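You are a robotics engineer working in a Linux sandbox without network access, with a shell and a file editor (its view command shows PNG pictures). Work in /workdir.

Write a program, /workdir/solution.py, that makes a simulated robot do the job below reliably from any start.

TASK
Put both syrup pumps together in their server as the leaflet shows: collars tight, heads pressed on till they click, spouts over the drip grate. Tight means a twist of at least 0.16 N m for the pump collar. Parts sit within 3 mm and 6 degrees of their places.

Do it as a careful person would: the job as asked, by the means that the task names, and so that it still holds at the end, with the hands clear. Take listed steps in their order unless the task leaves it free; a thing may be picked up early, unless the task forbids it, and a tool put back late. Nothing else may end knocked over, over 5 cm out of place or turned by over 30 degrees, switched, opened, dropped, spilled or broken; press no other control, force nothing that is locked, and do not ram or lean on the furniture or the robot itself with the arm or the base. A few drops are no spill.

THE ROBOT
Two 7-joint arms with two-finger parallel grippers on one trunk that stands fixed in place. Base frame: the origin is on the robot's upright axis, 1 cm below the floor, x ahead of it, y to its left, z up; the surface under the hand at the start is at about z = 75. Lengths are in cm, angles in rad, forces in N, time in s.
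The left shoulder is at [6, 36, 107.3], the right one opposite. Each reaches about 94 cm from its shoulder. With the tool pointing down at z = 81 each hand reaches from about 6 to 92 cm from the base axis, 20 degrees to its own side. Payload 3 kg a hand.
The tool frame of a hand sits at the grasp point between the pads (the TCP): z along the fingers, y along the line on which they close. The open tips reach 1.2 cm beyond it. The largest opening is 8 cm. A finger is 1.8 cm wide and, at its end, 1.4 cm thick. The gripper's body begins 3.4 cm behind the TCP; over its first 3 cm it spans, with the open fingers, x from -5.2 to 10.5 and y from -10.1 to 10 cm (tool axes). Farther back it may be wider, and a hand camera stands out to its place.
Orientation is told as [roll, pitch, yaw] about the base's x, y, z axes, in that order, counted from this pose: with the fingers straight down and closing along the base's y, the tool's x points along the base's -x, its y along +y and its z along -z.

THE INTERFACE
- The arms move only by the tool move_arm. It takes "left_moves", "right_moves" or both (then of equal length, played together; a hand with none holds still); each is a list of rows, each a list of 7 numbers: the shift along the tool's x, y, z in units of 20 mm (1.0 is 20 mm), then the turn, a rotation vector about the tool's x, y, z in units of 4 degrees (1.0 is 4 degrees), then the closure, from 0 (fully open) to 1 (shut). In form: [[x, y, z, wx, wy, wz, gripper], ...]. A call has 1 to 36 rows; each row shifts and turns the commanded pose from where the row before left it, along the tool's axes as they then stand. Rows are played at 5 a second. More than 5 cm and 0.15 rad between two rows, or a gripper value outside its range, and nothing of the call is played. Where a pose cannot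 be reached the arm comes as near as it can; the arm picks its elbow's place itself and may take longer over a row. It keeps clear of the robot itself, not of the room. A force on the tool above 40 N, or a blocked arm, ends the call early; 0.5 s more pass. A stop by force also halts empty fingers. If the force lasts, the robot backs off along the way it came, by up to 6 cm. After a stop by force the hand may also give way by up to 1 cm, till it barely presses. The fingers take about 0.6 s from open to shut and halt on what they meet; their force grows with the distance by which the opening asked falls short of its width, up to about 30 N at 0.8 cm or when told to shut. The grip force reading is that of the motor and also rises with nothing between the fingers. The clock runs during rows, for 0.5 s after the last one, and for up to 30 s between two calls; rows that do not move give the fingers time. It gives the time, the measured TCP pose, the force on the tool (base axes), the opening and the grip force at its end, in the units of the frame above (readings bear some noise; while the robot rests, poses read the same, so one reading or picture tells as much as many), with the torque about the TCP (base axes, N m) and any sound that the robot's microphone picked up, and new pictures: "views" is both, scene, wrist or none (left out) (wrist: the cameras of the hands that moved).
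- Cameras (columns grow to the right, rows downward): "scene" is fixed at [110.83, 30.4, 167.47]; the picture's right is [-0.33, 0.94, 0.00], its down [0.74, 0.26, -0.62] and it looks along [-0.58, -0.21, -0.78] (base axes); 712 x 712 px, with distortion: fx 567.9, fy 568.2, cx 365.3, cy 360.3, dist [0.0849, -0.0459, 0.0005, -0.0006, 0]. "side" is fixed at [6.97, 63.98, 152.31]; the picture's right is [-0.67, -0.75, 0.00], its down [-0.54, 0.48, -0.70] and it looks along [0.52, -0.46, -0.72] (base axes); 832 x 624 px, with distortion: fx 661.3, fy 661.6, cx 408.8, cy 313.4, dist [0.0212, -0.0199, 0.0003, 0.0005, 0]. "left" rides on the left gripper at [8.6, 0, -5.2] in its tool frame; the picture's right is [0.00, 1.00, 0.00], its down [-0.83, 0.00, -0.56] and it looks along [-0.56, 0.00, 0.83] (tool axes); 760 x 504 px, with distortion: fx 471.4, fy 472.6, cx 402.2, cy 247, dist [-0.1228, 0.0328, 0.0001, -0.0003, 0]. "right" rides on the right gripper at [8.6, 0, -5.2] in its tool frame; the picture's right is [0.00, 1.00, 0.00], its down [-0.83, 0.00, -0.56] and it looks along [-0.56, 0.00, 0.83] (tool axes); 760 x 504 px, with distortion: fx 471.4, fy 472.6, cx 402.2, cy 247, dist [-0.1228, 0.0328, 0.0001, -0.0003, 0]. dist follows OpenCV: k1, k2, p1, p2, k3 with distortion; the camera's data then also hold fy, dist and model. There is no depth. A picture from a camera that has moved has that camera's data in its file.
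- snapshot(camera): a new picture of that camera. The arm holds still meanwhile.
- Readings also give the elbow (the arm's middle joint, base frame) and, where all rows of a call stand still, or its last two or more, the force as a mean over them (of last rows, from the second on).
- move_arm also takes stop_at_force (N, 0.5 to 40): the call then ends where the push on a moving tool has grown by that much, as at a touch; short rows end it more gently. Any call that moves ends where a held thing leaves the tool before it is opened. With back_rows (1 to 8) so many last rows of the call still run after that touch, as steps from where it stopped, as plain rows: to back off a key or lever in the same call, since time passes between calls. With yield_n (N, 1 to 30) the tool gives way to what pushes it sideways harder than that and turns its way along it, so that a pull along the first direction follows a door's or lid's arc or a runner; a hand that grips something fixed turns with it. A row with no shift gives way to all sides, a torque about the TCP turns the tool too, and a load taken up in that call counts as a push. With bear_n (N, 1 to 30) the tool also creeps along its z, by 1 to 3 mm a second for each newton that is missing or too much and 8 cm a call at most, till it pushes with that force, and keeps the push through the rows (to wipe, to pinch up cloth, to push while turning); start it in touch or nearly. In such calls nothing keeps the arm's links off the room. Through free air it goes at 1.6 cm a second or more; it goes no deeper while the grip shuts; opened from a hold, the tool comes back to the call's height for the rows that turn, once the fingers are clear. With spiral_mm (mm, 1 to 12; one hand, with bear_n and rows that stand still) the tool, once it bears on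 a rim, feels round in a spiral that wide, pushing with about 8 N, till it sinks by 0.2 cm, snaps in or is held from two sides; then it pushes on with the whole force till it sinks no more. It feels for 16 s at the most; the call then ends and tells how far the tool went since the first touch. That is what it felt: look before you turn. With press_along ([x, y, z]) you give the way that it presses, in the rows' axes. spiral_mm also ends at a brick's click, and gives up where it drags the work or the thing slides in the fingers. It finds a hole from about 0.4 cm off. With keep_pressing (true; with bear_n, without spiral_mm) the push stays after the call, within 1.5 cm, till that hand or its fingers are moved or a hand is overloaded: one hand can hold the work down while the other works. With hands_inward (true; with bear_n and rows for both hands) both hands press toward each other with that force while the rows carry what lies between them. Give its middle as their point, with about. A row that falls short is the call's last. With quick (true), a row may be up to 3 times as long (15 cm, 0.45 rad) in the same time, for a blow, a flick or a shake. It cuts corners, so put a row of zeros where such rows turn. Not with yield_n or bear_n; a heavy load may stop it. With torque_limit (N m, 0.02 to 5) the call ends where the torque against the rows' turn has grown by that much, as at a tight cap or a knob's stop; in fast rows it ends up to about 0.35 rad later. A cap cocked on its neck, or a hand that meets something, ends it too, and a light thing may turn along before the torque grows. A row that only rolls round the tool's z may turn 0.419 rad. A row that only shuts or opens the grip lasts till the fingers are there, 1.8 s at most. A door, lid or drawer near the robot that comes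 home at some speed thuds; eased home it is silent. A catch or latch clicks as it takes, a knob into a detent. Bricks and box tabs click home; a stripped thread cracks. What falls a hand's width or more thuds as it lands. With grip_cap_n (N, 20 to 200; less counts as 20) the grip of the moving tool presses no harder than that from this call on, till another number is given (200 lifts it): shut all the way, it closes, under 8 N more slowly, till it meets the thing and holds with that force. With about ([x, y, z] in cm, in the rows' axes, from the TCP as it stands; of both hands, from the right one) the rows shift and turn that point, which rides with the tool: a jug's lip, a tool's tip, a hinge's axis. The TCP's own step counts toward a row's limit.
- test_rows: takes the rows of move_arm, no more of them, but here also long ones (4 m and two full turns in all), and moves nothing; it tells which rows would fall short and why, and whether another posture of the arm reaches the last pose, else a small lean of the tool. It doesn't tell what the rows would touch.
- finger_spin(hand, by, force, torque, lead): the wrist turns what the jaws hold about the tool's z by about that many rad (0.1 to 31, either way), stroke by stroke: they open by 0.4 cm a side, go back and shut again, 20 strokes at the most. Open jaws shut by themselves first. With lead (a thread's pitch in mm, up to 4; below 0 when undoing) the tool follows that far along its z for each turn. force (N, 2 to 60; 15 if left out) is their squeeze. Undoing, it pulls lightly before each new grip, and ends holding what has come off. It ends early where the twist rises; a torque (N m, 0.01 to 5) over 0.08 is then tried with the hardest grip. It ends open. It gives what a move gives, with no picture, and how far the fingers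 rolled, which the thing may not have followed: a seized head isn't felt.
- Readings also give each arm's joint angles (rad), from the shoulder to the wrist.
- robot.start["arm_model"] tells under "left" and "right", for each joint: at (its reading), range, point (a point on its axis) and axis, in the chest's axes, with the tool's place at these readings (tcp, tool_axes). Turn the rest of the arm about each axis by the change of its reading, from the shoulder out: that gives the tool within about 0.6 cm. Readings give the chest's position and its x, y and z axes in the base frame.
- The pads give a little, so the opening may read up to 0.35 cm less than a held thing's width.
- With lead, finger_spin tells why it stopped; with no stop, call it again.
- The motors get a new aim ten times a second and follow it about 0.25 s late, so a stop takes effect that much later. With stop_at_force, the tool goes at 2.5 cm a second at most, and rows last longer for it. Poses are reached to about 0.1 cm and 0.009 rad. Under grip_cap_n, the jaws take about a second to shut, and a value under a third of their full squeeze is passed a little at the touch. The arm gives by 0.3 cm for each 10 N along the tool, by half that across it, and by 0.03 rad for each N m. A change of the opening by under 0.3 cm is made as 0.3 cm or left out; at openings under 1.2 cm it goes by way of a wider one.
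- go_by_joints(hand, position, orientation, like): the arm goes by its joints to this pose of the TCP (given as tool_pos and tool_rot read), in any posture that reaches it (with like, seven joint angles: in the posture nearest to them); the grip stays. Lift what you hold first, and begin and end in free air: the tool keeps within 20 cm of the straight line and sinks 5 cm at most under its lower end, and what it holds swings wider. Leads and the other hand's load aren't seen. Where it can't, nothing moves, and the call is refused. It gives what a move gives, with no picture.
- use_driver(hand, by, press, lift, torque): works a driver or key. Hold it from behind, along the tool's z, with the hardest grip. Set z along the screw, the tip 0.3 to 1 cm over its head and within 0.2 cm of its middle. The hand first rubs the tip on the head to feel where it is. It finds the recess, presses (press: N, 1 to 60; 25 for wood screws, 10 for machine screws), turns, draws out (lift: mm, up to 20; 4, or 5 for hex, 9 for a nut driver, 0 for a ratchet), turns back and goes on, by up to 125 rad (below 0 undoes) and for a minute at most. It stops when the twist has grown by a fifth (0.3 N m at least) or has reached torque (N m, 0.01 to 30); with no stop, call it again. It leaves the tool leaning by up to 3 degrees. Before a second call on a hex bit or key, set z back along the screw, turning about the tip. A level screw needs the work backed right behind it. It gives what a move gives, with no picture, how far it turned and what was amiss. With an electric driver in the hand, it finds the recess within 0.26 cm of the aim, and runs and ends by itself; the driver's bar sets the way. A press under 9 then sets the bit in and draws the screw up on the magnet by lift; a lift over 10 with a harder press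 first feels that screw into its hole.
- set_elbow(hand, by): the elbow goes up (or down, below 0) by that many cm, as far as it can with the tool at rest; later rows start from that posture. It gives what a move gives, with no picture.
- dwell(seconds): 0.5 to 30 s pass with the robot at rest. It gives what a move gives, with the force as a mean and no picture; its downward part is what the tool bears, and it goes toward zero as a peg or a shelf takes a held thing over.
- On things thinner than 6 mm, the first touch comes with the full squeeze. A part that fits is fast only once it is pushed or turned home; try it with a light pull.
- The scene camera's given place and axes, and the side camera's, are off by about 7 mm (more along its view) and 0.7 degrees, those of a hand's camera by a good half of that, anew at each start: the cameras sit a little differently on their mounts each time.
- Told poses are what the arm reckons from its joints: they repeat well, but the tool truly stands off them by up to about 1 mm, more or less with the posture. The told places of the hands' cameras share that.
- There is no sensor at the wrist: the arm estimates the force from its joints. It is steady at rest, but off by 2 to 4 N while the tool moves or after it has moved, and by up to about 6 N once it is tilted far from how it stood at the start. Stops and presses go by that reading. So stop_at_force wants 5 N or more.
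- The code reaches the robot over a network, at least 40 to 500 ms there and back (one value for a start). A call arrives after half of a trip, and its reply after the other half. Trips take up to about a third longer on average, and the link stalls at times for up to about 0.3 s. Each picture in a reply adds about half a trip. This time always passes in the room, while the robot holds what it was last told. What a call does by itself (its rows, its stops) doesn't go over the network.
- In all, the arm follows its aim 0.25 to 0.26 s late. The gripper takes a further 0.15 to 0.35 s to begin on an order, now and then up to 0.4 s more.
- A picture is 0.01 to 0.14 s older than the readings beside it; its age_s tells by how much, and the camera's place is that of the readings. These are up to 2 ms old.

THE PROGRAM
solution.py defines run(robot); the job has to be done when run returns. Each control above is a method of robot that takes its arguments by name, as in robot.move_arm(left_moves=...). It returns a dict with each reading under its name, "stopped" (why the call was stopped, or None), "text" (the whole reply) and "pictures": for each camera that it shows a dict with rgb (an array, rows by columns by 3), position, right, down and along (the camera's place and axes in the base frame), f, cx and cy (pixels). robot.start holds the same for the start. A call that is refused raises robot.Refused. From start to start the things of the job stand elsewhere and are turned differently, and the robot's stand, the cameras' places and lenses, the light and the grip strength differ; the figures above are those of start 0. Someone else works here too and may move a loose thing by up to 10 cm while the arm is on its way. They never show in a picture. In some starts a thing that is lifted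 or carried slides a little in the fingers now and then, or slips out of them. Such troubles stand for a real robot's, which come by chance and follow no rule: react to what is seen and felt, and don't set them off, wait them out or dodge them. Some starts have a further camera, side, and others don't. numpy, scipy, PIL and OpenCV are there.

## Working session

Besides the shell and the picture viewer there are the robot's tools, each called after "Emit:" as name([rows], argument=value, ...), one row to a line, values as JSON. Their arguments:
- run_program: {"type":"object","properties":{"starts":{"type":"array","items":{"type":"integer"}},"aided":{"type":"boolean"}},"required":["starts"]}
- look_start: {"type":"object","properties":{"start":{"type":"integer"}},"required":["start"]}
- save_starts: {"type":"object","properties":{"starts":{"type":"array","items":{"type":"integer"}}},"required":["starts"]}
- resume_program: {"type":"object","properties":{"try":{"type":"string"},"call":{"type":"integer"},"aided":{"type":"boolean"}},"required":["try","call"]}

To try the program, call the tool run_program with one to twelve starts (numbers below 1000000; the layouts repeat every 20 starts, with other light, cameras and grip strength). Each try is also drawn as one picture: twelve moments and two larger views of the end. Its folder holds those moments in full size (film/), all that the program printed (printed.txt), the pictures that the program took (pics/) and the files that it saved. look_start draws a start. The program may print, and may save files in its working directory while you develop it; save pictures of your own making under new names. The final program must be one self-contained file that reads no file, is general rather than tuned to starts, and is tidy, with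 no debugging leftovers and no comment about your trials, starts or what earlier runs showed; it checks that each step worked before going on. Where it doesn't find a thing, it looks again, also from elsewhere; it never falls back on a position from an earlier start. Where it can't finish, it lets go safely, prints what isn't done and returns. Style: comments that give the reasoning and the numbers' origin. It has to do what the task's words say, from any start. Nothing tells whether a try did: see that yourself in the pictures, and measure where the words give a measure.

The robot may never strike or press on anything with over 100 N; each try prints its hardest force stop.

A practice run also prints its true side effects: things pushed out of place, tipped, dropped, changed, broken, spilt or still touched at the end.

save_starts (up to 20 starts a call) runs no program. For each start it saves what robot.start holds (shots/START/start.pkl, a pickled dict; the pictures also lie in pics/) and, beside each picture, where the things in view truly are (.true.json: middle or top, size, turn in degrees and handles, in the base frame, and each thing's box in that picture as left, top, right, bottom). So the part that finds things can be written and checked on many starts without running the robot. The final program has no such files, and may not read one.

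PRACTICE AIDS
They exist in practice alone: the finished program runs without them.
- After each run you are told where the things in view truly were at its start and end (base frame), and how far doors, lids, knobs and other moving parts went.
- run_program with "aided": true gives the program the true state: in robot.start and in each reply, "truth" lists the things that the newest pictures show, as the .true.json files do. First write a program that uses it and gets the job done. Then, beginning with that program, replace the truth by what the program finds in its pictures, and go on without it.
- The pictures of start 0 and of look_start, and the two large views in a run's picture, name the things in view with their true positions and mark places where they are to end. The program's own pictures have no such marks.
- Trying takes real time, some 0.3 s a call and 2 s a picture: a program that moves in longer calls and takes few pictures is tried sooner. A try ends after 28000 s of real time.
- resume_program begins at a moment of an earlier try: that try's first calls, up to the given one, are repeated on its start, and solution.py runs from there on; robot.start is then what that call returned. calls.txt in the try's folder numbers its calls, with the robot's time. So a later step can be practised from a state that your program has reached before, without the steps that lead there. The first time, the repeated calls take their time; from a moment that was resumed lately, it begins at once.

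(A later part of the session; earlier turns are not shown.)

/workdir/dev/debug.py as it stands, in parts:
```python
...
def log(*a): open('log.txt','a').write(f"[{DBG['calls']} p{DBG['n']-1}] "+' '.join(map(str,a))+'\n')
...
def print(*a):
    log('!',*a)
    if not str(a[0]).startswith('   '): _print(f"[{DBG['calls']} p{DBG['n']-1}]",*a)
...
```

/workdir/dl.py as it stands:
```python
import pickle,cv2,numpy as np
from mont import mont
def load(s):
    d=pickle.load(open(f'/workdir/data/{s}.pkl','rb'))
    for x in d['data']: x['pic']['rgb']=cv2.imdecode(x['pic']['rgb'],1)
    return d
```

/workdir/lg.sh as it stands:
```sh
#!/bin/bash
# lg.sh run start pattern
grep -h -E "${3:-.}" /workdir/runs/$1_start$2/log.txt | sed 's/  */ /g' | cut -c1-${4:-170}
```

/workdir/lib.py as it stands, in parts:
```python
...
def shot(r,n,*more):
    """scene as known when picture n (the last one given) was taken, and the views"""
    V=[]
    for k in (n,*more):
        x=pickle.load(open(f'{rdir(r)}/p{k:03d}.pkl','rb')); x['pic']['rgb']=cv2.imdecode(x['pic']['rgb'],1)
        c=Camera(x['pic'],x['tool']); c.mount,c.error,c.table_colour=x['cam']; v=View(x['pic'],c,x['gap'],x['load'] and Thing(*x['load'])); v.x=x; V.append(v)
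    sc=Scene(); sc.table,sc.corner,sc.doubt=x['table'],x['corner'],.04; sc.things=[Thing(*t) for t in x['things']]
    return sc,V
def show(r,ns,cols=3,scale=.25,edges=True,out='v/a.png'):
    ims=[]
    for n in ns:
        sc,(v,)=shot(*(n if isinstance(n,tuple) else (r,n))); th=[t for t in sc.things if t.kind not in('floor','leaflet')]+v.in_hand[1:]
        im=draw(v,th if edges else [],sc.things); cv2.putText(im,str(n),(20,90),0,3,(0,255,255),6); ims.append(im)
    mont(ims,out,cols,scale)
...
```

Emit:
run_program(starts=[42,43,44,49,56,57,58,59], aided=true)

```text
start 42: the program ran to its end; ended at 1476 s after 873 calls; force stops 0; side effects: none; picture: runs/035_start42/film.png
truly, at the start (base frame, cm): syrup server middle [49.6, 10.2, 79.4], turned 94.0 degrees; drip grate middle [28.2, 21.3, 74.7], turned -72.0 degrees; pump barrel middle [57.4, 31.2, 79.6], turned 84.0 degrees; valve ball middle [25.4, 5.7, 74.6], turned -14.0 degrees; pump spring middle [34.6, -10.1, 76.1], turned 36.0 degrees; pump plunger middle [30.7, -0.5, 78.2], turned -21.0 degrees; pump barrel middle [42.0, 48.4, 79.6], turned 134.0 degrees; valve ball middle [29.6, -21.1, 74.6], turned 7.0 degrees; pump spring middle [37.3, -15.6, 74.9], turned -74.0 degrees; pump plunger middle [33.1, 7.2, 78.2], turned -106.0 degrees; pump collar middle [43.6, 29.7, 74.9], turned 152.0 degrees; pump head middle [29.1, 35.8, 75.2], turned 89.0 degrees; pump collar middle [72.1, 45.7, 74.9], turned -28.0 degrees; pump head middle [26.1, 55.9, 75.2], turned 167.0 degrees; drying board middle [51.1, -17.1, 74.8], turned -75.0 degrees; syrup pump leaflet middle [75.5, -15.9, 87.1], turned -88.0 degrees
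truly, at the end (base frame, cm): syrup server middle [49.6, 10.2, 79.4], turned 94.0 degrees; drip grate middle [55.4, 10.7, 75.6], turned -86.0 degrees; pump barrel middle [46.3, 4.4, 81.4], turned 3.0 degrees; valve ball middle [45.5, 15.6, 77.6], turned -5.0 degrees; pump spring middle [46.3, 4.4, 81.3], turned 41.0 degrees; pump plunger middle [45.6, 15.6, 87.9], turned -16.0 degrees; pump barrel middle [45.5, 15.6, 81.4], turned 93.0 degrees; valve ball middle [46.2, 4.4, 77.6], turned 11.0 degrees; pump spring middle [45.5, 15.4, 81.3], turned 166.0 degrees; pump plunger middle [46.3, 4.4, 87.9], turned -105.0 degrees; pump collar middle [45.5, 15.6, 86.6], turned 123.0 degrees; pump head middle [49.7, 15.9, 92.4], turned 94.0 degrees; pump collar middle [46.3, 4.4, 86.6], turned -27.0 degrees; pump head middle [50.4, 4.7, 92.4], turned 94.0 degrees; breakfast box right side middle [30.9, -75.3, 74.0], turned to 0.0 degrees (shut 90.0, open 0.0); breakfast box right front ear middle [30.9, -63.6, 74.0], turned to -0.0 degrees (shut 90.0, open 0.0)
truly, parts that move: breakfast box right side turns from 90 (shut) to 0 (open) degrees: 0 at the start, 0 to 0 on the way, 0 at the end; breakfast box right front ear turns from 90 (shut) to 0 (open) degrees: -0 at the start, -0 to -0 on the way, -0 at the end; breakfast box left front ear turns from 90 (shut) to 0 (open) degrees: -0 at the start, -0 to -0 on the way, -0 at the end; breakfast box inner wall turns from 90 (shut) to 0 (open) degrees: 0 at the start, 0 to 0 on the way, 0 at the end; breakfast box wall top turns from 90 (shut) to 0 (open) degrees: -0 at the start, -0 to -0 on the way, -0 at the end
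[69 p18] grate: the grate was put down to be taken anew
[82 p20] grate: the grate is no longer between the fingers
[96 p24] grate: the server is not seen where it was
[214 p48] barrel: the barrel is not seen where it was
[361 p76] spring: the server is not seen where it was
[367 p77] spring: the spring is no longer between the fingers
[553 p114] collar: the collar is no longer between the fingers
[669 p128] collar: the collar is not seen where it was
[869 p154] Both pumps are put together.

start 43: the program ran to its end; ended at 1240 s after 714 calls; force stops 0; side effects: none; picture: runs/035_start43/film.png
truly, at the start (base frame, cm): syrup server middle [65.1, -4.4, 79.0], turned -99.0 degrees; drip grate middle [45.2, -11.0, 74.3], turned -73.0 degrees; pump barrel middle [73.5, 18.0, 79.2], turned -141.0 degrees; valve ball middle [63.7, -50.3, 74.2], turned -4.0 degrees; pump spring middle [75.2, -41.2, 75.6], turned 130.0 degrees; pump plunger middle [47.0, -25.4, 77.8], turned -152.0 degrees; pump barrel middle [85.5, 32.9, 79.2], turned 165.0 degrees; valve ball middle [53.6, -47.9, 74.2], turned -160.0 degrees; pump spring middle [70.4, -34.7, 76.4], turned -107.0 degrees; pump plunger middle [58.5, -38.4, 78.6], turned -110.0 degrees; pump collar middle [58.4, 31.5, 74.5], turned -157.0 degrees; pump head middle [56.6, 16.3, 74.7], turned 139.0 degrees; pump collar middle [46.4, 10.7, 74.5], turned -38.0 degrees; pump head middle [45.8, 37.7, 74.7], turned 113.0 degrees; drying board middle [61.2, -33.3, 74.4], turned -100.0 degrees
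truly, at the end (base frame, cm): syrup server middle [65.1, -4.4, 79.0], turned -99.0 degrees; drip grate middle [59.4, -3.5, 75.2], turned 81.0 degrees; pump barrel middle [69.6, 0.6, 81.0], turned -100.0 degrees; valve ball middle [69.6, 0.6, 77.2], turned 51.0 degrees; pump spring middle [67.9, -10.5, 80.8], turned 137.0 degrees; pump plunger middle [68.0, -10.5, 87.5], turned -160.0 degrees; pump barrel middle [68.0, -10.5, 81.0], turned 171.0 degrees; valve ball middle [68.0, -10.6, 77.2], turned -151.0 degrees; pump spring middle [69.5, 0.6, 80.8], turned -92.0 degrees; pump plunger middle [69.6, 0.6, 87.5], turned -105.0 degrees; pump collar middle [68.0, -10.5, 86.1], turned -166.0 degrees; pump head middle [65.5, 1.2, 92.0], turned -98.0 degrees; pump collar middle [69.6, 0.6, 86.1], turned -33.0 degrees; pump head middle [63.8, -9.9, 92.0], turned -99.0 degrees
[710 p100] Both pumps are put together.

start 44: the program ran to its end; ended at 2451 s after 1275 calls; force stops 1, the hardest at 40 N; side effects: sy collar1 on the floor; picture: runs/035_start44/film.png
truly, at the start (base frame, cm): syrup server middle [59.4, 17.3, 78.9], turned -89.0 degrees; drip grate middle [38.7, 14.4, 74.2], turned -88.0 degrees; pump barrel middle [77.1, 32.0, 79.1], turned 112.0 degrees; valve ball middle [49.9, -23.0, 74.1], turned -10.0 degrees; pump spring middle [40.5, -7.3, 75.5], turned 67.0 degrees; pump plunger middle [68.7, -10.2, 78.5], turned -34.0 degrees; pump barrel middle [74.5, 47.7, 79.1], turned 125.0 degrees; valve ball middle [38.3, -18.4, 74.1], turned -167.0 degrees; pump spring middle [61.3, 1.5, 75.5], turned -58.0 degrees; pump plunger middle [67.6, -15.0, 78.5], turned 174.0 degrees; pump collar middle [49.2, 34.4, 74.4], turned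 53.0 degrees; pump head middle [39.5, 38.2, 74.6], turned -13.0 degrees; pump collar middle [64.1, 42.2, 74.4], turned 1.0 degrees; pump head middle [49.3, 51.9, 74.6], turned 76.0 degrees; drying board middle [65.9, -12.3, 74.3], turned -99.0 degrees
truly, at the end (base frame, cm): syrup server middle [59.2, 19.5, 78.9], turned -89.0 degrees; drip grate middle [53.4, 19.4, 75.1], turned -89.0 degrees; pump barrel middle [62.9, 25.1, 80.9], turned 90.0 degrees; valve ball middle [62.8, 25.1, 77.1], turned -3.0 degrees; pump spring middle [62.8, 25.0, 80.7], turned 72.0 degrees; pump plunger middle [62.9, 25.1, 87.4], turned -34.0 degrees; pump barrel middle [63.0, 14.0, 80.9], turned 91.0 degrees; valve ball middle [63.0, 14.0, 77.1], turned -164.0 degrees; pump spring middle [63.1, 14.0, 80.7], turned -117.0 degrees; pump plunger middle [63.0, 14.0, 87.4], turned 173.0 degrees; pump collar middle [62.9, 25.1, 86.0], turned 37.0 degrees; pump head middle [39.5, 38.2, 74.6], turned -13.0 degrees; pump collar middle [4.3, -27.6, 0.4], turned 90.0 degrees; pump head middle [49.3, 51.9, 74.6], turned 76.0 degrees; breakfast box right side middle [42.8, -72.7, 73.4], turned to 0.0 degrees (shut 90.0, open 0.0)
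truly, parts that move: breakfast box inner wall turns from 90 (shut) to 0 (open) degrees: 0 at the start, 0 to 0 on the way, 0 at the end; breakfast box right side turns from 90 (shut) to 0 (open) degrees: 0 at the start, 0 to 0 on the way, 0 at the end; breakfast box wall top turns from 90 (shut) to 0 (open) degrees: -0 at the start, -0 to -0 on the way, -0 at the end; breakfast box front wall turns from 90 (shut) to 0 (open) degrees: -0 at the start, -0 to -0 on the way, -0 at the end
[179 p34] grate: the grate does not lie flat in its tray
[387 p71] spring: the spring is no longer between the fingers
[414 p76] spring: the spring is no longer between the fingers
[436 p80] spring: the server was pushed away from the spring
[478 p87] spring: the server was pushed away from the spring
[513 p93] spring: the spring was put down to be taken anew
[525 p95] spring: the spring is not seen where it was
[653 p114] collar: the collar is not seen where it was
[675 p119] collar: the collar is no longer between the fingers
[812 p134] collar: the collar was put down to be taken anew
[829 p136] collar: the collar is no longer between the fingers
[886 p153] collar: the collar is nowhere to be seen
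[941 p170] collar: the collar is nowhere to be seen
[996 p187] collar: the collar is nowhere to be seen
[1051 p204] collar: the collar is nowhere to be seen
[1106 p221] collar: the collar is nowhere to be seen
[1161 p238] collar: the collar is nowhere to be seen
[1216 p255] collar: the collar is nowhere to be seen
[1271 p272] collar: the collar is nowhere to be seen
[1271 p272] Stopped: the collar could not be fitted. Not done: collar, head, head.

start 49: the program ran to its end; ended at 1246 s after 681 calls; force stops 0; side effects: none; picture: runs/035_start49/film.png
truly, at the start (base frame, cm): syrup server middle [61.4, 14.4, 80.0], turned -92.0 degrees; drip grate middle [43.8, 14.4, 75.3], turned -92.0 degrees; pump barrel middle [78.0, 41.2, 80.2], turned -87.0 degrees; valve ball middle [65.4, -20.9, 76.0], turned 35.0 degrees; pump spring middle [51.1, -11.0, 76.7], turned -34.0 degrees; pump plunger middle [65.9, -1.9, 78.8], turned -131.0 degrees; pump barrel middle [63.1, 54.0, 80.2], turned -89.0 degrees; valve ball middle [67.0, -9.9, 76.0], turned -90.0 degrees; pump spring middle [52.5, -2.4, 76.7], turned -88.0 degrees; pump plunger middle [46.1, -6.6, 78.8], turned 26.0 degrees; pump collar middle [68.8, 33.6, 75.5], turned 89.0 degrees; pump head middle [46.5, 35.5, 75.8], turned 122.0 degrees; pump collar middle [58.8, 36.9, 75.5], turned -81.0 degrees; pump head middle [51.2, 46.0, 75.8], turned 108.0 degrees; drying board middle [63.7, -14.3, 75.4], turned -87.0 degrees
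truly, at the end (base frame, cm): syrup server middle [61.4, 14.4, 80.0], turned -92.0 degrees; drip grate middle [55.5, 14.5, 76.2], turned 88.0 degrees; pump barrel middle [65.3, 19.8, 82.0], turned -93.0 degrees; valve ball middle [64.8, 8.6, 78.2], turned -44.0 degrees; pump spring middle [65.2, 19.8, 81.9], turned -39.0 degrees; pump plunger middle [64.8, 8.6, 88.5], turned -134.0 degrees; pump barrel middle [64.8, 8.6, 82.0], turned -3.0 degrees; valve ball middle [65.3, 19.8, 78.2], turned -64.0 degrees; pump spring middle [64.8, 8.6, 81.9], turned -92.0 degrees; pump plunger middle [65.2, 19.8, 88.5], turned 24.0 degrees; pump collar middle [65.3, 19.8, 87.2], turned 86.0 degrees; pump head middle [60.6, 8.8, 93.0], turned -92.0 degrees; pump collar middle [64.8, 8.6, 87.2], turned -100.0 degrees; pump head middle [61.1, 20.0, 93.0], turned -92.0 degrees
truly, parts that move: breakfast box inner wall turns from 90 (shut) to 0 (open) degrees: 0 at the start, 0 to 0 on the way, 0 at the end; breakfast box right front ear turns from 90 (shut) to 0 (open) degrees: -0 at the start, -0 to -0 on the way, -0 at the end; breakfast box wall top turns from 90 (shut) to 0 (open) degrees: -0 at the start, -0 to -0 on the way, -0 at the end
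[676 p100] Both pumps are put together.

start 56: the program ran to its end; ended at 1960 s after 1169 calls; force stops 0; side effects: none; picture: runs/035_start56/film.png
truly, at the start (base frame, cm): syrup server middle [53.3, -0.7, 78.8], turned -91.0 degrees; drip grate middle [33.6, -12.2, 74.1], turned 92.0 degrees; pump barrel middle [75.9, 8.7, 79.0], turned 10.0 degrees; valve ball middle [59.3, -25.9, 74.8], turned 9.0 degrees; pump spring middle [67.6, 0.0, 75.4], turned 22.0 degrees; pump plunger middle [53.1, -16.2, 77.6], turned 171.0 degrees; pump barrel middle [81.4, 23.3, 79.0], turned -174.0 degrees; valve ball middle [40.8, -30.6, 74.0], turned 37.0 degrees; pump spring middle [47.1, -45.0, 75.4], turned -54.0 degrees; pump plunger middle [44.8, -15.8, 77.6], turned -20.0 degrees; pump collar middle [51.7, 19.1, 74.3], turned 144.0 degrees; pump head middle [41.4, 23.7, 74.5], turned 49.0 degrees; pump collar middle [39.3, 40.4, 74.3], turned 144.0 degrees; pump head middle [60.1, 33.0, 74.5], turned 100.0 degrees; drying board middle [54.3, -29.6, 74.2], turned -98.0 degrees; syrup pump leaflet middle [81.8, -23.4, 86.4], turned -88.0 degrees
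truly, at the end (base frame, cm): syrup server middle [53.3, -0.7, 78.8], turned -91.0 degrees; drip grate middle [47.5, -0.5, 75.0], turned 89.0 degrees; pump barrel middle [56.9, -6.3, 80.8], turned -2.0 degrees; valve ball middle [56.9, -6.3, 77.0], turned -149.0 degrees; pump spring middle [56.9, -6.3, 80.6], turned 21.0 degrees; pump plunger middle [56.9, -6.3, 87.3], turned -159.0 degrees; pump barrel middle [57.1, 4.9, 80.8], turned 178.0 degrees; valve ball middle [57.1, 4.8, 77.0], turned 39.0 degrees; pump spring middle [57.0, 4.9, 80.6], turned -57.0 degrees; pump plunger middle [57.1, 4.9, 87.3], turned -21.0 degrees; pump collar middle [57.1, 4.9, 85.9], turned 146.0 degrees; pump head middle [53.0, 5.0, 91.8], turned -91.0 degrees; pump collar middle [56.9, -6.3, 85.9], turned 134.0 degrees; pump head middle [63.1, 31.8, 74.3], turned 12.0 degrees; breakfast box right front ear middle [33.1, -76.4, 73.3], turned to -0.0 degrees (shut 90.0, open 0.0); applesauce cup middle [38.6, -59.2, 74.9], turned -95.0 degrees
truly, parts that move: breakfast box right front ear turns from 90 (shut) to 0 (open) degrees: -0 at the start, -0 to -0 on the way, -0 at the end
[340 p65] plunger: the plunger is no longer between the fingers
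[670 p99] head: the head is no longer between the fingers
[725 p116] head: the head is nowhere to be seen
[780 p133] head: the head is nowhere to be seen
[835 p150] head: the head is nowhere to be seen
[890 p167] head: the head is nowhere to be seen
[945 p184] head: the head is nowhere to be seen
[1000 p201] head: the head is nowhere to be seen
[1055 p218] head: the head is nowhere to be seen
[1110 p235] head: the head is nowhere to be seen
[1165 p252] head: the head is nowhere to be seen
[1165 p252] Stopped: the head could not be fitted. Not done: head.

start 57: the program ran to its end; ended at 949 s after 611 calls; force stops 0; side effects: none; picture: runs/035_start57/film.png
truly, at the start (base frame, cm): syrup server middle [56.1, 0.2, 79.6], turned -99.0 degrees; drip grate middle [33.7, -7.0, 74.9], turned 81.0 degrees; pump barrel middle [66.7, 20.2, 79.8], turned -138.0 degrees; valve ball middle [28.2, -29.6, 74.8], turned -26.0 degrees; pump spring middle [55.0, -16.6, 76.3], turned 84.0 degrees; pump plunger middle [42.5, -12.3, 75.1], turned -10.0 degrees; pump barrel middle [64.9, 35.1, 79.8], turned -123.0 degrees; valve ball middle [40.1, -9.9, 74.8], turned 69.0 degrees; pump spring middle [29.0, -25.8, 76.3], turned 1.0 degrees; pump plunger middle [63.3, -26.8, 78.4], turned 58.0 degrees; pump collar middle [43.3, 20.4, 75.1], turned 83.0 degrees; pump head middle [38.9, 33.9, 75.4], turned -179.0 degrees; pump collar middle [51.3, 25.7, 75.1], turned -165.0 degrees; pump head middle [54.5, 37.6, 75.4], turned 170.0 degrees; drying board middle [47.0, -29.3, 75.0], turned -101.0 degrees; syrup pump leaflet middle [81.4, -23.0, 87.3], turned -91.0 degrees
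truly, at the end (base frame, cm): syrup server middle [56.1, 0.2, 79.6], turned -99.0 degrees; drip grate middle [50.3, 1.2, 75.8], turned 81.0 degrees; pump barrel middle [63.5, 10.7, 91.1], turned -168.0 degrees; valve ball middle [28.2, -29.6, 74.8], turned -26.0 degrees; pump spring middle [55.0, -16.6, 76.3], turned 84.0 degrees; pump plunger middle [42.5, -12.3, 75.1], turned -10.0 degrees; pump barrel middle [64.9, 35.1, 79.8], turned -123.0 degrees; valve ball middle [40.1, -9.9, 74.8], turned 69.0 degrees; pump spring middle [29.0, -25.8, 76.3], turned 1.0 degrees; pump plunger middle [63.3, -26.8, 78.4], turned 58.0 degrees; pump collar middle [43.3, 20.4, 75.1], turned 83.0 degrees; pump head middle [38.9, 33.9, 75.4], turned -179.0 degrees; pump collar middle [51.3, 25.7, 75.1], turned -165.0 degrees; pump head middle [54.5, 37.6, 75.4], turned 170.0 degrees; breakfast box right front ear middle [30.9, -76.8, 74.2], turned to -0.0 degrees (shut 90.0, open 0.0); applesauce cup middle [36.4, -59.6, 75.7], turned -95.0 degrees
truly, parts that move: breakfast box right front ear turns from 90 (shut) to 0 (open) degrees: -0 at the start, -0 to -0 on the way, -0 at the end
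[103 p24] barrel: the barrel is no longer between the fingers
[159 p41] barrel: the barrel is nowhere to be seen
[215 p58] barrel: the barrel is nowhere to be seen
[271 p75] barrel: the barrel is nowhere to be seen
[327 p92] barrel: the barrel is nowhere to be seen
[383 p109] barrel: the barrel is nowhere to be seen
[439 p126] barrel: the barrel is nowhere to be seen
[495 p143] barrel: the barrel is nowhere to be seen
[551 p160] barrel: the barrel is nowhere to be seen
[607 p177] barrel: the barrel is nowhere to be seen
[607 p177] Stopped: the barrel could not be fitted. Not done: barrel, barrel, ball, ball, spring, spring, plunger, plunger, collar, collar, head, head.

start 58: the program ran to its end; ended at 1686 s after 831 calls; force stops 0; side effects: none; picture: runs/035_start58/film.png
truly, at the start (base frame, cm): syrup server middle [58.0, -2.7, 79.6], turned 177.0 degrees; drip grate middle [35.7, 0.2, 74.9], turned -94.0 degrees; pump barrel middle [61.8, 14.6, 79.8], turned 71.0 degrees; valve ball middle [27.2, 1.7, 74.8], turned 22.0 degrees; pump spring middle [49.4, -21.8, 76.3], turned 36.0 degrees; pump plunger middle [56.5, -42.8, 79.2], turned 15.0 degrees; pump barrel middle [61.8, 33.9, 79.8], turned -10.0 degrees; valve ball middle [55.2, -34.9, 75.6], turned 74.0 degrees; pump spring middle [29.9, -14.4, 76.3], turned 91.0 degrees; pump plunger middle [65.1, -22.1, 78.4], turned 41.0 degrees; pump collar middle [51.8, 21.8, 75.1], turned -93.0 degrees; pump head middle [36.4, 18.0, 75.4], turned -169.0 degrees; pump collar middle [40.9, 28.5, 75.1], turned 26.0 degrees; pump head middle [75.4, 12.4, 75.4], turned 79.0 degrees; syrup pump leaflet middle [78.7, -37.8, 87.3], turned -91.0 degrees
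truly, at the end (base frame, cm): syrup server middle [58.0, -2.6, 79.6], turned 177.0 degrees; drip grate middle [58.2, 3.3, 75.8], turned -2.0 degrees; pump barrel middle [63.4, -6.6, 81.6], turned 87.0 degrees; valve ball middle [63.4, -6.5, 77.9], turned 21.0 degrees; pump spring middle [63.4, -6.6, 81.5], turned 80.0 degrees; pump plunger middle [52.3, -6.2, 88.1], turned 15.0 degrees; pump barrel middle [52.3, -6.2, 81.6], turned -3.0 degrees; pump spring middle [52.3, -6.3, 81.5], turned 86.0 degrees; pump plunger middle [63.4, -6.5, 88.1], turned 38.0 degrees; pump collar middle [52.3, -6.2, 86.8], turned -98.0 degrees; pump head middle [52.4, -2.0, 92.6], turned 177.0 degrees; pump collar middle [63.4, -6.6, 86.8], turned 23.0 degrees; pump head middle [63.5, -2.4, 92.6], turned 179.0 degrees; applesauce cup middle [37.1, -63.9, 75.7], turned -94.0 degrees; breakfast box right front ear middle [31.9, -81.2, 74.2], turned to -0.0 degrees (shut 90.0, open 0.0); breakfast box inner wall middle [43.3, -76.5, 74.2], turned to 0.0 degrees (shut 90.0, open 0.0)
truly, parts that move: breakfast box right front ear turns from 90 (shut) to 0 (open) degrees: -0 at the start, -0 to -0 on the way, -0 at the end; breakfast box inner wall turns from 90 (shut) to 0 (open) degrees: 0 at the start, 0 to 0 on the way, 0 at the end
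[193 p37] grate: the grate does not lie flat in its tray
[255 p48] barrel: the server is not seen where it was
[610 p98] collar: the collar is no longer between the fingers
[634 p103] collar: the collar is no longer between the fingers
[827 p129] Both pumps are put together.

start 59: the program ran to its end; ended at 595 s after 344 calls; force stops 0; side effects: none; picture: runs/035_start59/film.png
truly, at the start (base frame, cm): syrup server middle [53.4, 11.4, 78.7], turned 175.0 degrees; drip grate middle [34.9, 6.6, 74.0], turned 93.0 degrees; pump barrel middle [64.4, 30.3, 78.9], turned -80.0 degrees; valve ball middle [35.0, -6.8, 73.9], turned -104.0 degrees; pump spring middle [36.8, -18.8, 75.3], turned -138.0 degrees; pump plunger middle [63.8, -4.1, 77.5], turned -82.0 degrees; pump barrel middle [43.2, 51.6, 78.9], turned 4.0 degrees; valve ball middle [42.3, -7.1, 73.9], turned 89.0 degrees; pump spring middle [48.9, -7.6, 75.3], turned -111.0 degrees; pump plunger middle [49.1, -18.6, 78.3], turned 107.0 degrees; pump collar middle [65.6, 48.7, 74.2], turned -159.0 degrees; pump head middle [32.6, 28.2, 74.4], turned 47.0 degrees; pump collar middle [53.0, 34.2, 74.2], turned -75.0 degrees; pump head middle [31.4, 44.3, 74.4], turned 169.0 degrees; drying board middle [51.5, -21.0, 74.1], turned -89.0 degrees; syrup pump leaflet middle [81.5, -11.5, 86.3], turned -88.0 degrees
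truly, at the end (base frame, cm): syrup server middle [53.4, 11.4, 78.7], turned 175.0 degrees; drip grate middle [54.0, 17.2, 74.9], turned -5.0 degrees; pump barrel middle [58.8, 7.1, 80.7], turned -95.0 degrees; valve ball middle [58.7, 7.2, 76.9], turned -109.0 degrees; pump spring middle [58.7, 7.1, 80.5], turned -142.0 degrees; pump plunger middle [68.3, 2.2, 74.1], turned -24.0 degrees; pump barrel middle [47.5, 8.1, 80.7], turned -5.0 degrees; valve ball middle [47.5, 8.2, 76.9], turned 83.0 degrees; pump spring middle [47.4, 8.1, 80.5], turned -86.0 degrees; pump plunger middle [58.8, 7.1, 87.2], turned 101.0 degrees; pump collar middle [65.6, 48.7, 74.2], turned -159.0 degrees; pump head middle [32.6, 28.2, 74.4], turned 47.0 degrees; pump collar middle [53.0, 34.2, 74.2], turned -75.0 degrees; pump head middle [31.4, 44.3, 74.4], turned 169.0 degrees; breakfast box right front ear middle [37.0, -66.4, 73.2], turned to -0.0 degrees (shut 90.0, open 0.0); breakfast box right side middle [37.4, -78.1, 73.2], turned to 0.0 degrees (shut 90.0, open 0.0)
truly, parts that move: breakfast box inner wall turns from 90 (shut) to 0 (open) degrees: 0 at the start, 0 to 0 on the way, 0 at the end; breakfast box right front ear turns from 90 (shut) to 0 (open) degrees: -0 at the start, -0 to -0 on the way, -0 at the end; breakfast box right side turns from 90 (shut) to 0 (open) degrees: 0 at the start, 0 to 0 on the way, 0 at the end
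[306 p61] plunger: the plunger is no longer between the fingers
[330 p66] plunger: the plunger is no longer between the fingers
[340 p69] plunger: no hand can get at the plunger
[340 p69] plunger: no hand can get at the plunger
[340 p69] plunger: no hand can get at the plunger
[340 p69] plunger: no hand can get at the plunger
[340 p69] plunger: no hand can get at the plunger
[340 p69] plunger: no hand can get at the plunger
[340 p69] plunger: no hand can get at the plunger
[340 p69] plunger: no hand can get at the plunger
[340 p69] Stopped: the plunger could not be fitted. Not done: plunger, collar, collar, head, head.
```

```bash
cd /workdir && cat > t42.py <<'E'
import re,glob,sys
for f in sorted(glob.glob(f'runs/{sys.argv[1]}*/log.txt')):
    L=open(f).read().split('\n')
    for i,l in enumerate(L):
        if 'no longer' in l:
            a=[x for x in L[:i] if '] pick ' in x][-1]; c=[x for x in L[:i] if '] picked ' in x][-1]; b=[x for x in L[i:] if '] pick ' in x][:1]
            print(f[9:-8],re.sub(' +',' ',a.split('] ',1)[1][5:]+c.split()[0]+' '+c.split()[-1]+'N |'+L[i-1][:100]+' -> '+(b[0].split('] ',1)[1][5:] if b else '')))
E
python3 t42.py 035 | cut -c1-260; for s in 42 43 44 49 56 57 58 59; do echo $s $(grep picked runs/035_start$s/log.txt | awk '{print $NF}' | tr '\n' ' '); done;  for s in 22 32 33 34 35 39; do echo $s $(grep picked runs/031_start$s/log.txt | awk '{print $NF}' | tr '\n' ' '); done
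```

```text
start42 grate right [ 50. -32. 73.71] lean 0.2 [81 45.0N |[82 p20] . r z 17.71 off [-0.11 0.03 -0.05] F [ 0. -1.6 1. ] gap 0.0 thud EXC -> grate right [ 50.07 -31.91 73.71] lean 0.2 
start42 spring left [ 35.05 -16.3 74.83] lean 0.4 lies[353 45.2N |[367 p77] . l J z 39.95 off [ -9.73 -14.75 0.4 ] F [-0.7 -1. 0.7] gap 0.0 thud, thud EXC -> spring left [29.79 -5.12 74.83] lean 0.8 lies
start42 collar left [72.18 45.61 73.71] lean 0.0 [552 45.3N |[553 p114] . l z 14.25 off [ 0. 0.04 -9.35] F [-1.3 -0.8 -2.5] gap 0.0 EXC -> collar left [69.07 49.13 73.71] lean 0.0 
start44 spring left [61.27 1.57 73.21] lean 0.6 [386 39.8N |[387 p71] . l z 15.09 off [-0.02 0.06 -5.1 ] F [ 1.9 1.1 -0.7] gap 0.0 EXC -> spring right [57.19 2.15 74.32] lean 0.4 lies
start44 spring right [57.19 2.15 74.32] lean 0.4 lies[413 40.0N |[414 p76] . r z 11.85 off [-0. -0. -5.8] F [-0.7 -1. 2.8] gap 0.34 EXC -> collar left [49.15 34.49 73.21] lean 0.2 
start44 collar left [64.02 42.25 73.21] lean 0.0 [674 39.8N |[675 p119] . l z 18.99 off [-0.1 0.02 -4.61] F [1.1 1.8 0.1] gap 1.34 thud EXC -> collar left [45.97 -3.92 73.21] lean 0.0 
start44 collar right [ 46.55 -12.95 75.51] lean 0.8 lies[828 39.7N |[829 p136] . r z 14.6 off [ 0.02 -0.02 -11.7 ] F [-1.6 0.3 -1.2] gap 3.43 EXC -> 
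start56 plunger right [ 53.13 -16.22 73.02] lean 0.2 [339 30.1N |[340 p65] . r z 17.17 off [ -0.04 0.01 -12.79] F [-1. 1.5 -1.7] gap 0.0 EXC -> plunger left [ 50.62 -16.57 74.45] lean 0.9 lies
start56 head left [56.06 32.31 73.02] lean 0.2 [669 29.9N |[670 p99] . l z 21.06 off [-0.04 0.08 -4.9 ] F [-0.4 0.5 -0.4] gap 0.0 thud EXC -> 
start57 barrel left [66.67 20.2 74.02] lean 0.0 [101 27.0N |[103 p24] . l J z 27.31 off [1.54 2.87 0.11] F [-1. -2.4 -0.9] gap 1.6 EXC -> 
start58 collar right [51.76 21.87 74.03] lean 0.0 [609 36.9N |[610 p98] . r z 12.2 off [ 0. -0. -11.4] F [-1. -0.9 0.4] gap 0.0 EXC -> collar right [53.08 22.09 74.03] lean 0.0 
start58 collar right [53.08 22.09 74.03] lean 0.0 [633 37.1N |[634 p103] . r z 11.46 off [ 0.04 -0.01 -12.14] F [-1.1 1.3 0.8] gap 2.58 EXC -> collar right [53.34 24.09 74.03] lean 0.0 
start59 plunger left [63.78 -4.24 72.95] lean 0.2 [305 42.3N |[306 p61] . l z 15.72 off [ -0.01 0.07 -14.24] F [-0.1 0.7 -0.5] gap 0.0 EXC -> plunger left [64.06 -4.48 72.95] lean 0.2 
start59 plunger left [64.06 -4.48 72.95] lean 0.2 [329 41.9N |[330 p66] . l z 23.33 off [-0.02 0.09 -6.63] F [0.9 1.5 0.2] gap 0.0 EXC -> 
42 44.9 45.0 45.0 44.8 44.7 45.0 44.8 45.4 45.2 45.2 45.1 44.4 45.3 45.0 44.5 44.7 45.3
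43 44.2 44.4 44.2 44.3 44.3 44.0 44.0 44.2 43.7 43.8 43.7 44.3 43.8
44 40.0 39.8 40.1 39.5 40.2 39.8 39.8 40.0 39.8 39.9 40.4 40.3 40.0 39.8 39.7 39.9 39.7
49 31.1 30.9 31.2 30.6 30.9 30.6 30.7 31.0 31.1 30.9 31.2 30.8 30.4
56 30.0 30.1 30.5 30.6 30.8 30.0 30.3 30.3 30.1 29.8 29.7 29.8 29.6 29.9
57 26.9 27.0
58 36.5 37.3 36.9 37.1 36.7 37.0 37.0 36.3 36.6 37.2 36.9 36.9 37.1 36.9 37.2 36.5
59 41.7 42.2 42.0 42.4 41.6 42.2 41.8 42.5 42.3 41.9
22 30.7 30.9 31.0 31.2 30.9 30.9 31.1 31.4 30.5 30.6 31.0 30.8
32 35.2 34.7 35.7 35.0 35.4 35.0 35.0 35.0 34.9 35.0 35.3 35.0 34.9
33 44.5 43.9 44.3 44.4 43.9 43.9 43.8 43.9 43.9 43.7 44.0 44.0 43.6 44.2
34 41.8 41.9 41.9 42.1 41.8 42.9 41.9 42.6 42.5 41.8 42.4 41.7 42.2 41.4
35 29.5 29.8 30.2 29.6 30.0 30.0 30.1 29.5 29.8 29.3 30.3 30.3 30.5 30.2 30.1
39 33.3 32.9 32.7 32.9 33.0 32.6 33.2 33.4 32.7 33.1 33.2 32.9 33.3
```

```bash
cd /workdir && cat > t43.py <<'E'
from lib import *
show(None,[('035_56',100),('035_56',101),('035_57',25),('035_57',26),('035_57',27),('035_59',68)],3,.27,False)
for r,n,k in (('035_56',101,'head'),('035_57',26,'barrel'),('035_59',68,'plunger')):
    sc,(v,)=shot(r,n); print(sc.table,[{a:b for a,b in t.items() if a in('centre','tilt','yaw','foot_top_z','size')} for t in v.x['truth'] if k in t['name'] and t['tilt']>5])
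E
python3 t43.py | cut -c1-300
```

```text
73.02054423941527 [{'centre': [63.1, 31.8, 74.3], 'size': [3.4, 11.8, 2.8], 'yaw': 12.0, 'tilt': 90, 'foot_top_z': [71.9, 76.7]}]
74.01948831557722 []
72.95146363565036 [{'centre': [68.3, 2.2, 74.1], 'size': [2.4, 2.4, 8.8], 'yaw': -24.0, 'tilt': 95, 'foot_top_z': [72.4, 75.8]}]
```

View /workdir/v/a.png

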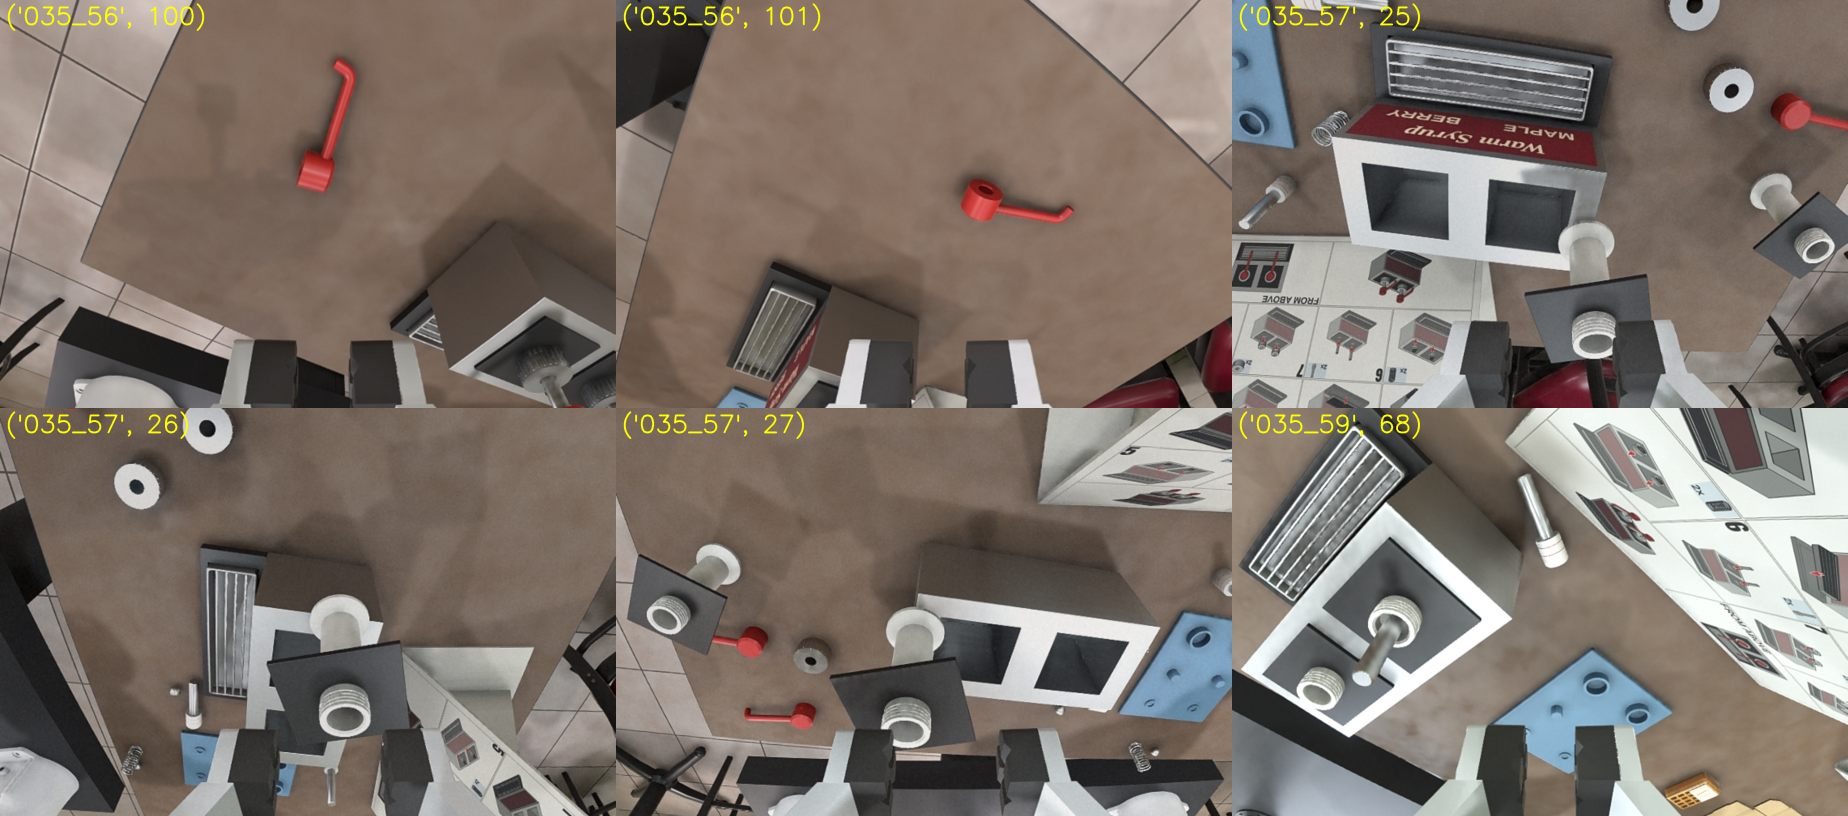

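```bash
cd /workdir && ./lg.sh 035 44 . 150 | sed -n '/^\[387/,/^\[829/p' | grep -E 'pick |put_down|!|STOP|stop33|=====' | head -50; grep -i -B1 -A1 'force' runs/035_start44/log.txt | cut -c1-200 | head
```

```text
[387 p71] ! spring: the spring is no longer between the fingers
[399 p74] pick spring right [57.19 2.15 74.32] lean 0.4 lies
[413 p76] put_down spring
[414 p76] ! spring: the spring is no longer between the fingers
[435 p80] . l stop33 z 11.31 off [-0.14 -0.94 0.26] F [ 2.5 -16.1 -0.3] gap 0.0 
[436 p80] ! spring: the server was pushed away from the spring
[449 p83] pick collar left [49.15 34.49 73.21] lean 0.2 
[460 p85] put_down collar
[467 p86] . l stop7 z 1.71 off [ 0.07 -0. 0.25] F [3.3 0.3 1.4] gap 4.54 STOP 9 /9 
[468 p86] . l stop7 z 1.71 off [0.03 0.07 0.25] F [3.4 0.1 1.7] gap 4.54 STOP 2 /2 
[477 p87] . l stop33 z 11.25 off [-0.09 -0.79 0.2 ] F [ 2.2 -15.9 -0.5] gap 0.0 
[478 p87] ! spring: the server was pushed away from the spring
[491 p90] pick spring right [58.89 4.23 74.32] lean 0.4 lies
[505 p92] put_down spring
[513 p93] ! spring: the spring was put down to be taken anew
[513 p93] pick spring right [ 45.42 -26.17 74.32] lean 0.8 lies
[525 p95] ! spring: the spring is not seen where it was
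[536 p98] pick spring right [ 43.46 -29.42 74.32] lean 0.8 lies
[557 p102] . r stop7 z 17.93 off [-0.01 0. 2.02] F [-1.2 -3. 1.7] gap 2.18 STOP 6 /13 
[558 p102] . r stop7 z 17.94 off [-0. -0.02 2.03] F [-0.5 -3.6 1.1] gap 2.18 STOP 4 /11 
[567 p103] ! bore spring -0.37 [-0.52 -0.75 -0.57 -0.45 -0.2 ]
[567 p103] ===== plunger (-5.6, 3.7) 1124.4
[567 p103] pick plunger left [ 68.7 -10.23 74.01] lean 0.0 
[593 p107] . l stop7 z 20.75 off [0.02 0.03 3.25] F [0.3 0.2 0.4] gap 1.39 STOP 9 /23 
[594 p107] . l stop7 z 20.64 off [0.04 0.01 3.14] F [ 1.2 1. -0.3] gap 1.39 STOP 4 /17 
[604 p108] . l stop7 z 19.78 off [-0.01 0.01 1.03] F [1.5 1.3 0.7] gap 0.0 STOP 23/25 
[605 p108] . l stop7 z 19.78 off [0.02 0.01 1.03] F [2.3 0.9 0.7] gap 0.0 STOP 4 /6 
[607 p108] ===== plunger (5.6, 3.7) 1203.0
[607 p108] pick plunger right [ 67.6 -15.04 74.01] lean 0.0 
[632 p112] . r stop7 z 20.69 off [0.03 0.1 3.43] F [-0.7 2.3 1.4] gap 1.39 STOP 9 /23 
[633 p112] . r stop7 z 20.66 off [0.01 0.09 3.4 ] F [-2. 1.5 0.8] gap 1.39 STOP 4 /18 
[643 p113] . r stop7 z 19.8 off [0.02 0.01 1.05] F [-0.6 -1.1 0.6] gap 0.0 STOP 23/25 
[644 p113] . r stop7 z 19.8 off [0.04 0.02 1.05] F [ 0. -0.6 1.3] gap 0.0 STOP 4 /6 
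[646 p113] ===== collar (-5.6, 3.7) 1280.2
[646 p113] pick collar left [64.02 42.25 73.21] lean 0.0 
[653 p114] ! collar: the collar is not seen where it was
[663 p117] pick collar left [64.02 42.25 73.21] lean 0.0 
[675 p119] ! collar: the collar is no longer between the fingers
[686 p122] pick collar left [45.97 -3.92 73.21] lean 0.0 
[784 p129] ! strokes 16 0.28 [ 0.01 -0.02 0.01 0.01 0.03 -0.01 -0. -0.09 0.04 0.37 0.41]
[791 p131] ===== collar (5.6, 3.7) 1590.9
[791 p131] pick collar left [65.31 41.24 75.42] lean 1.0 
[803 p133] put_down collar
[812 p134] ! collar: the collar was put down to be taken anew
[812 p134] pick collar right [ 46.55 -12.95 75.51] lean 0.8 lies
[214 p39]   . r  stop7 z 4.19 off [-0.1   0.12  0.2 ] F [ 0.1 -0.7  3.7] gap 0.0   
[215 p39]   . r  stop10 z 4.22 off [0.94 0.1  0.23] F [-2.3  1.6  3.3] gap 1.01  stopped in row 5 (right hand): the force on the tool passed its limit at 40 N (the readings are from after the stop); t
[216 p39]   . r  stop10 z 4.19 off [0.17 0.04 0.2 ] F [ 1.7 -0.9  3. ] gap 0.0   
```

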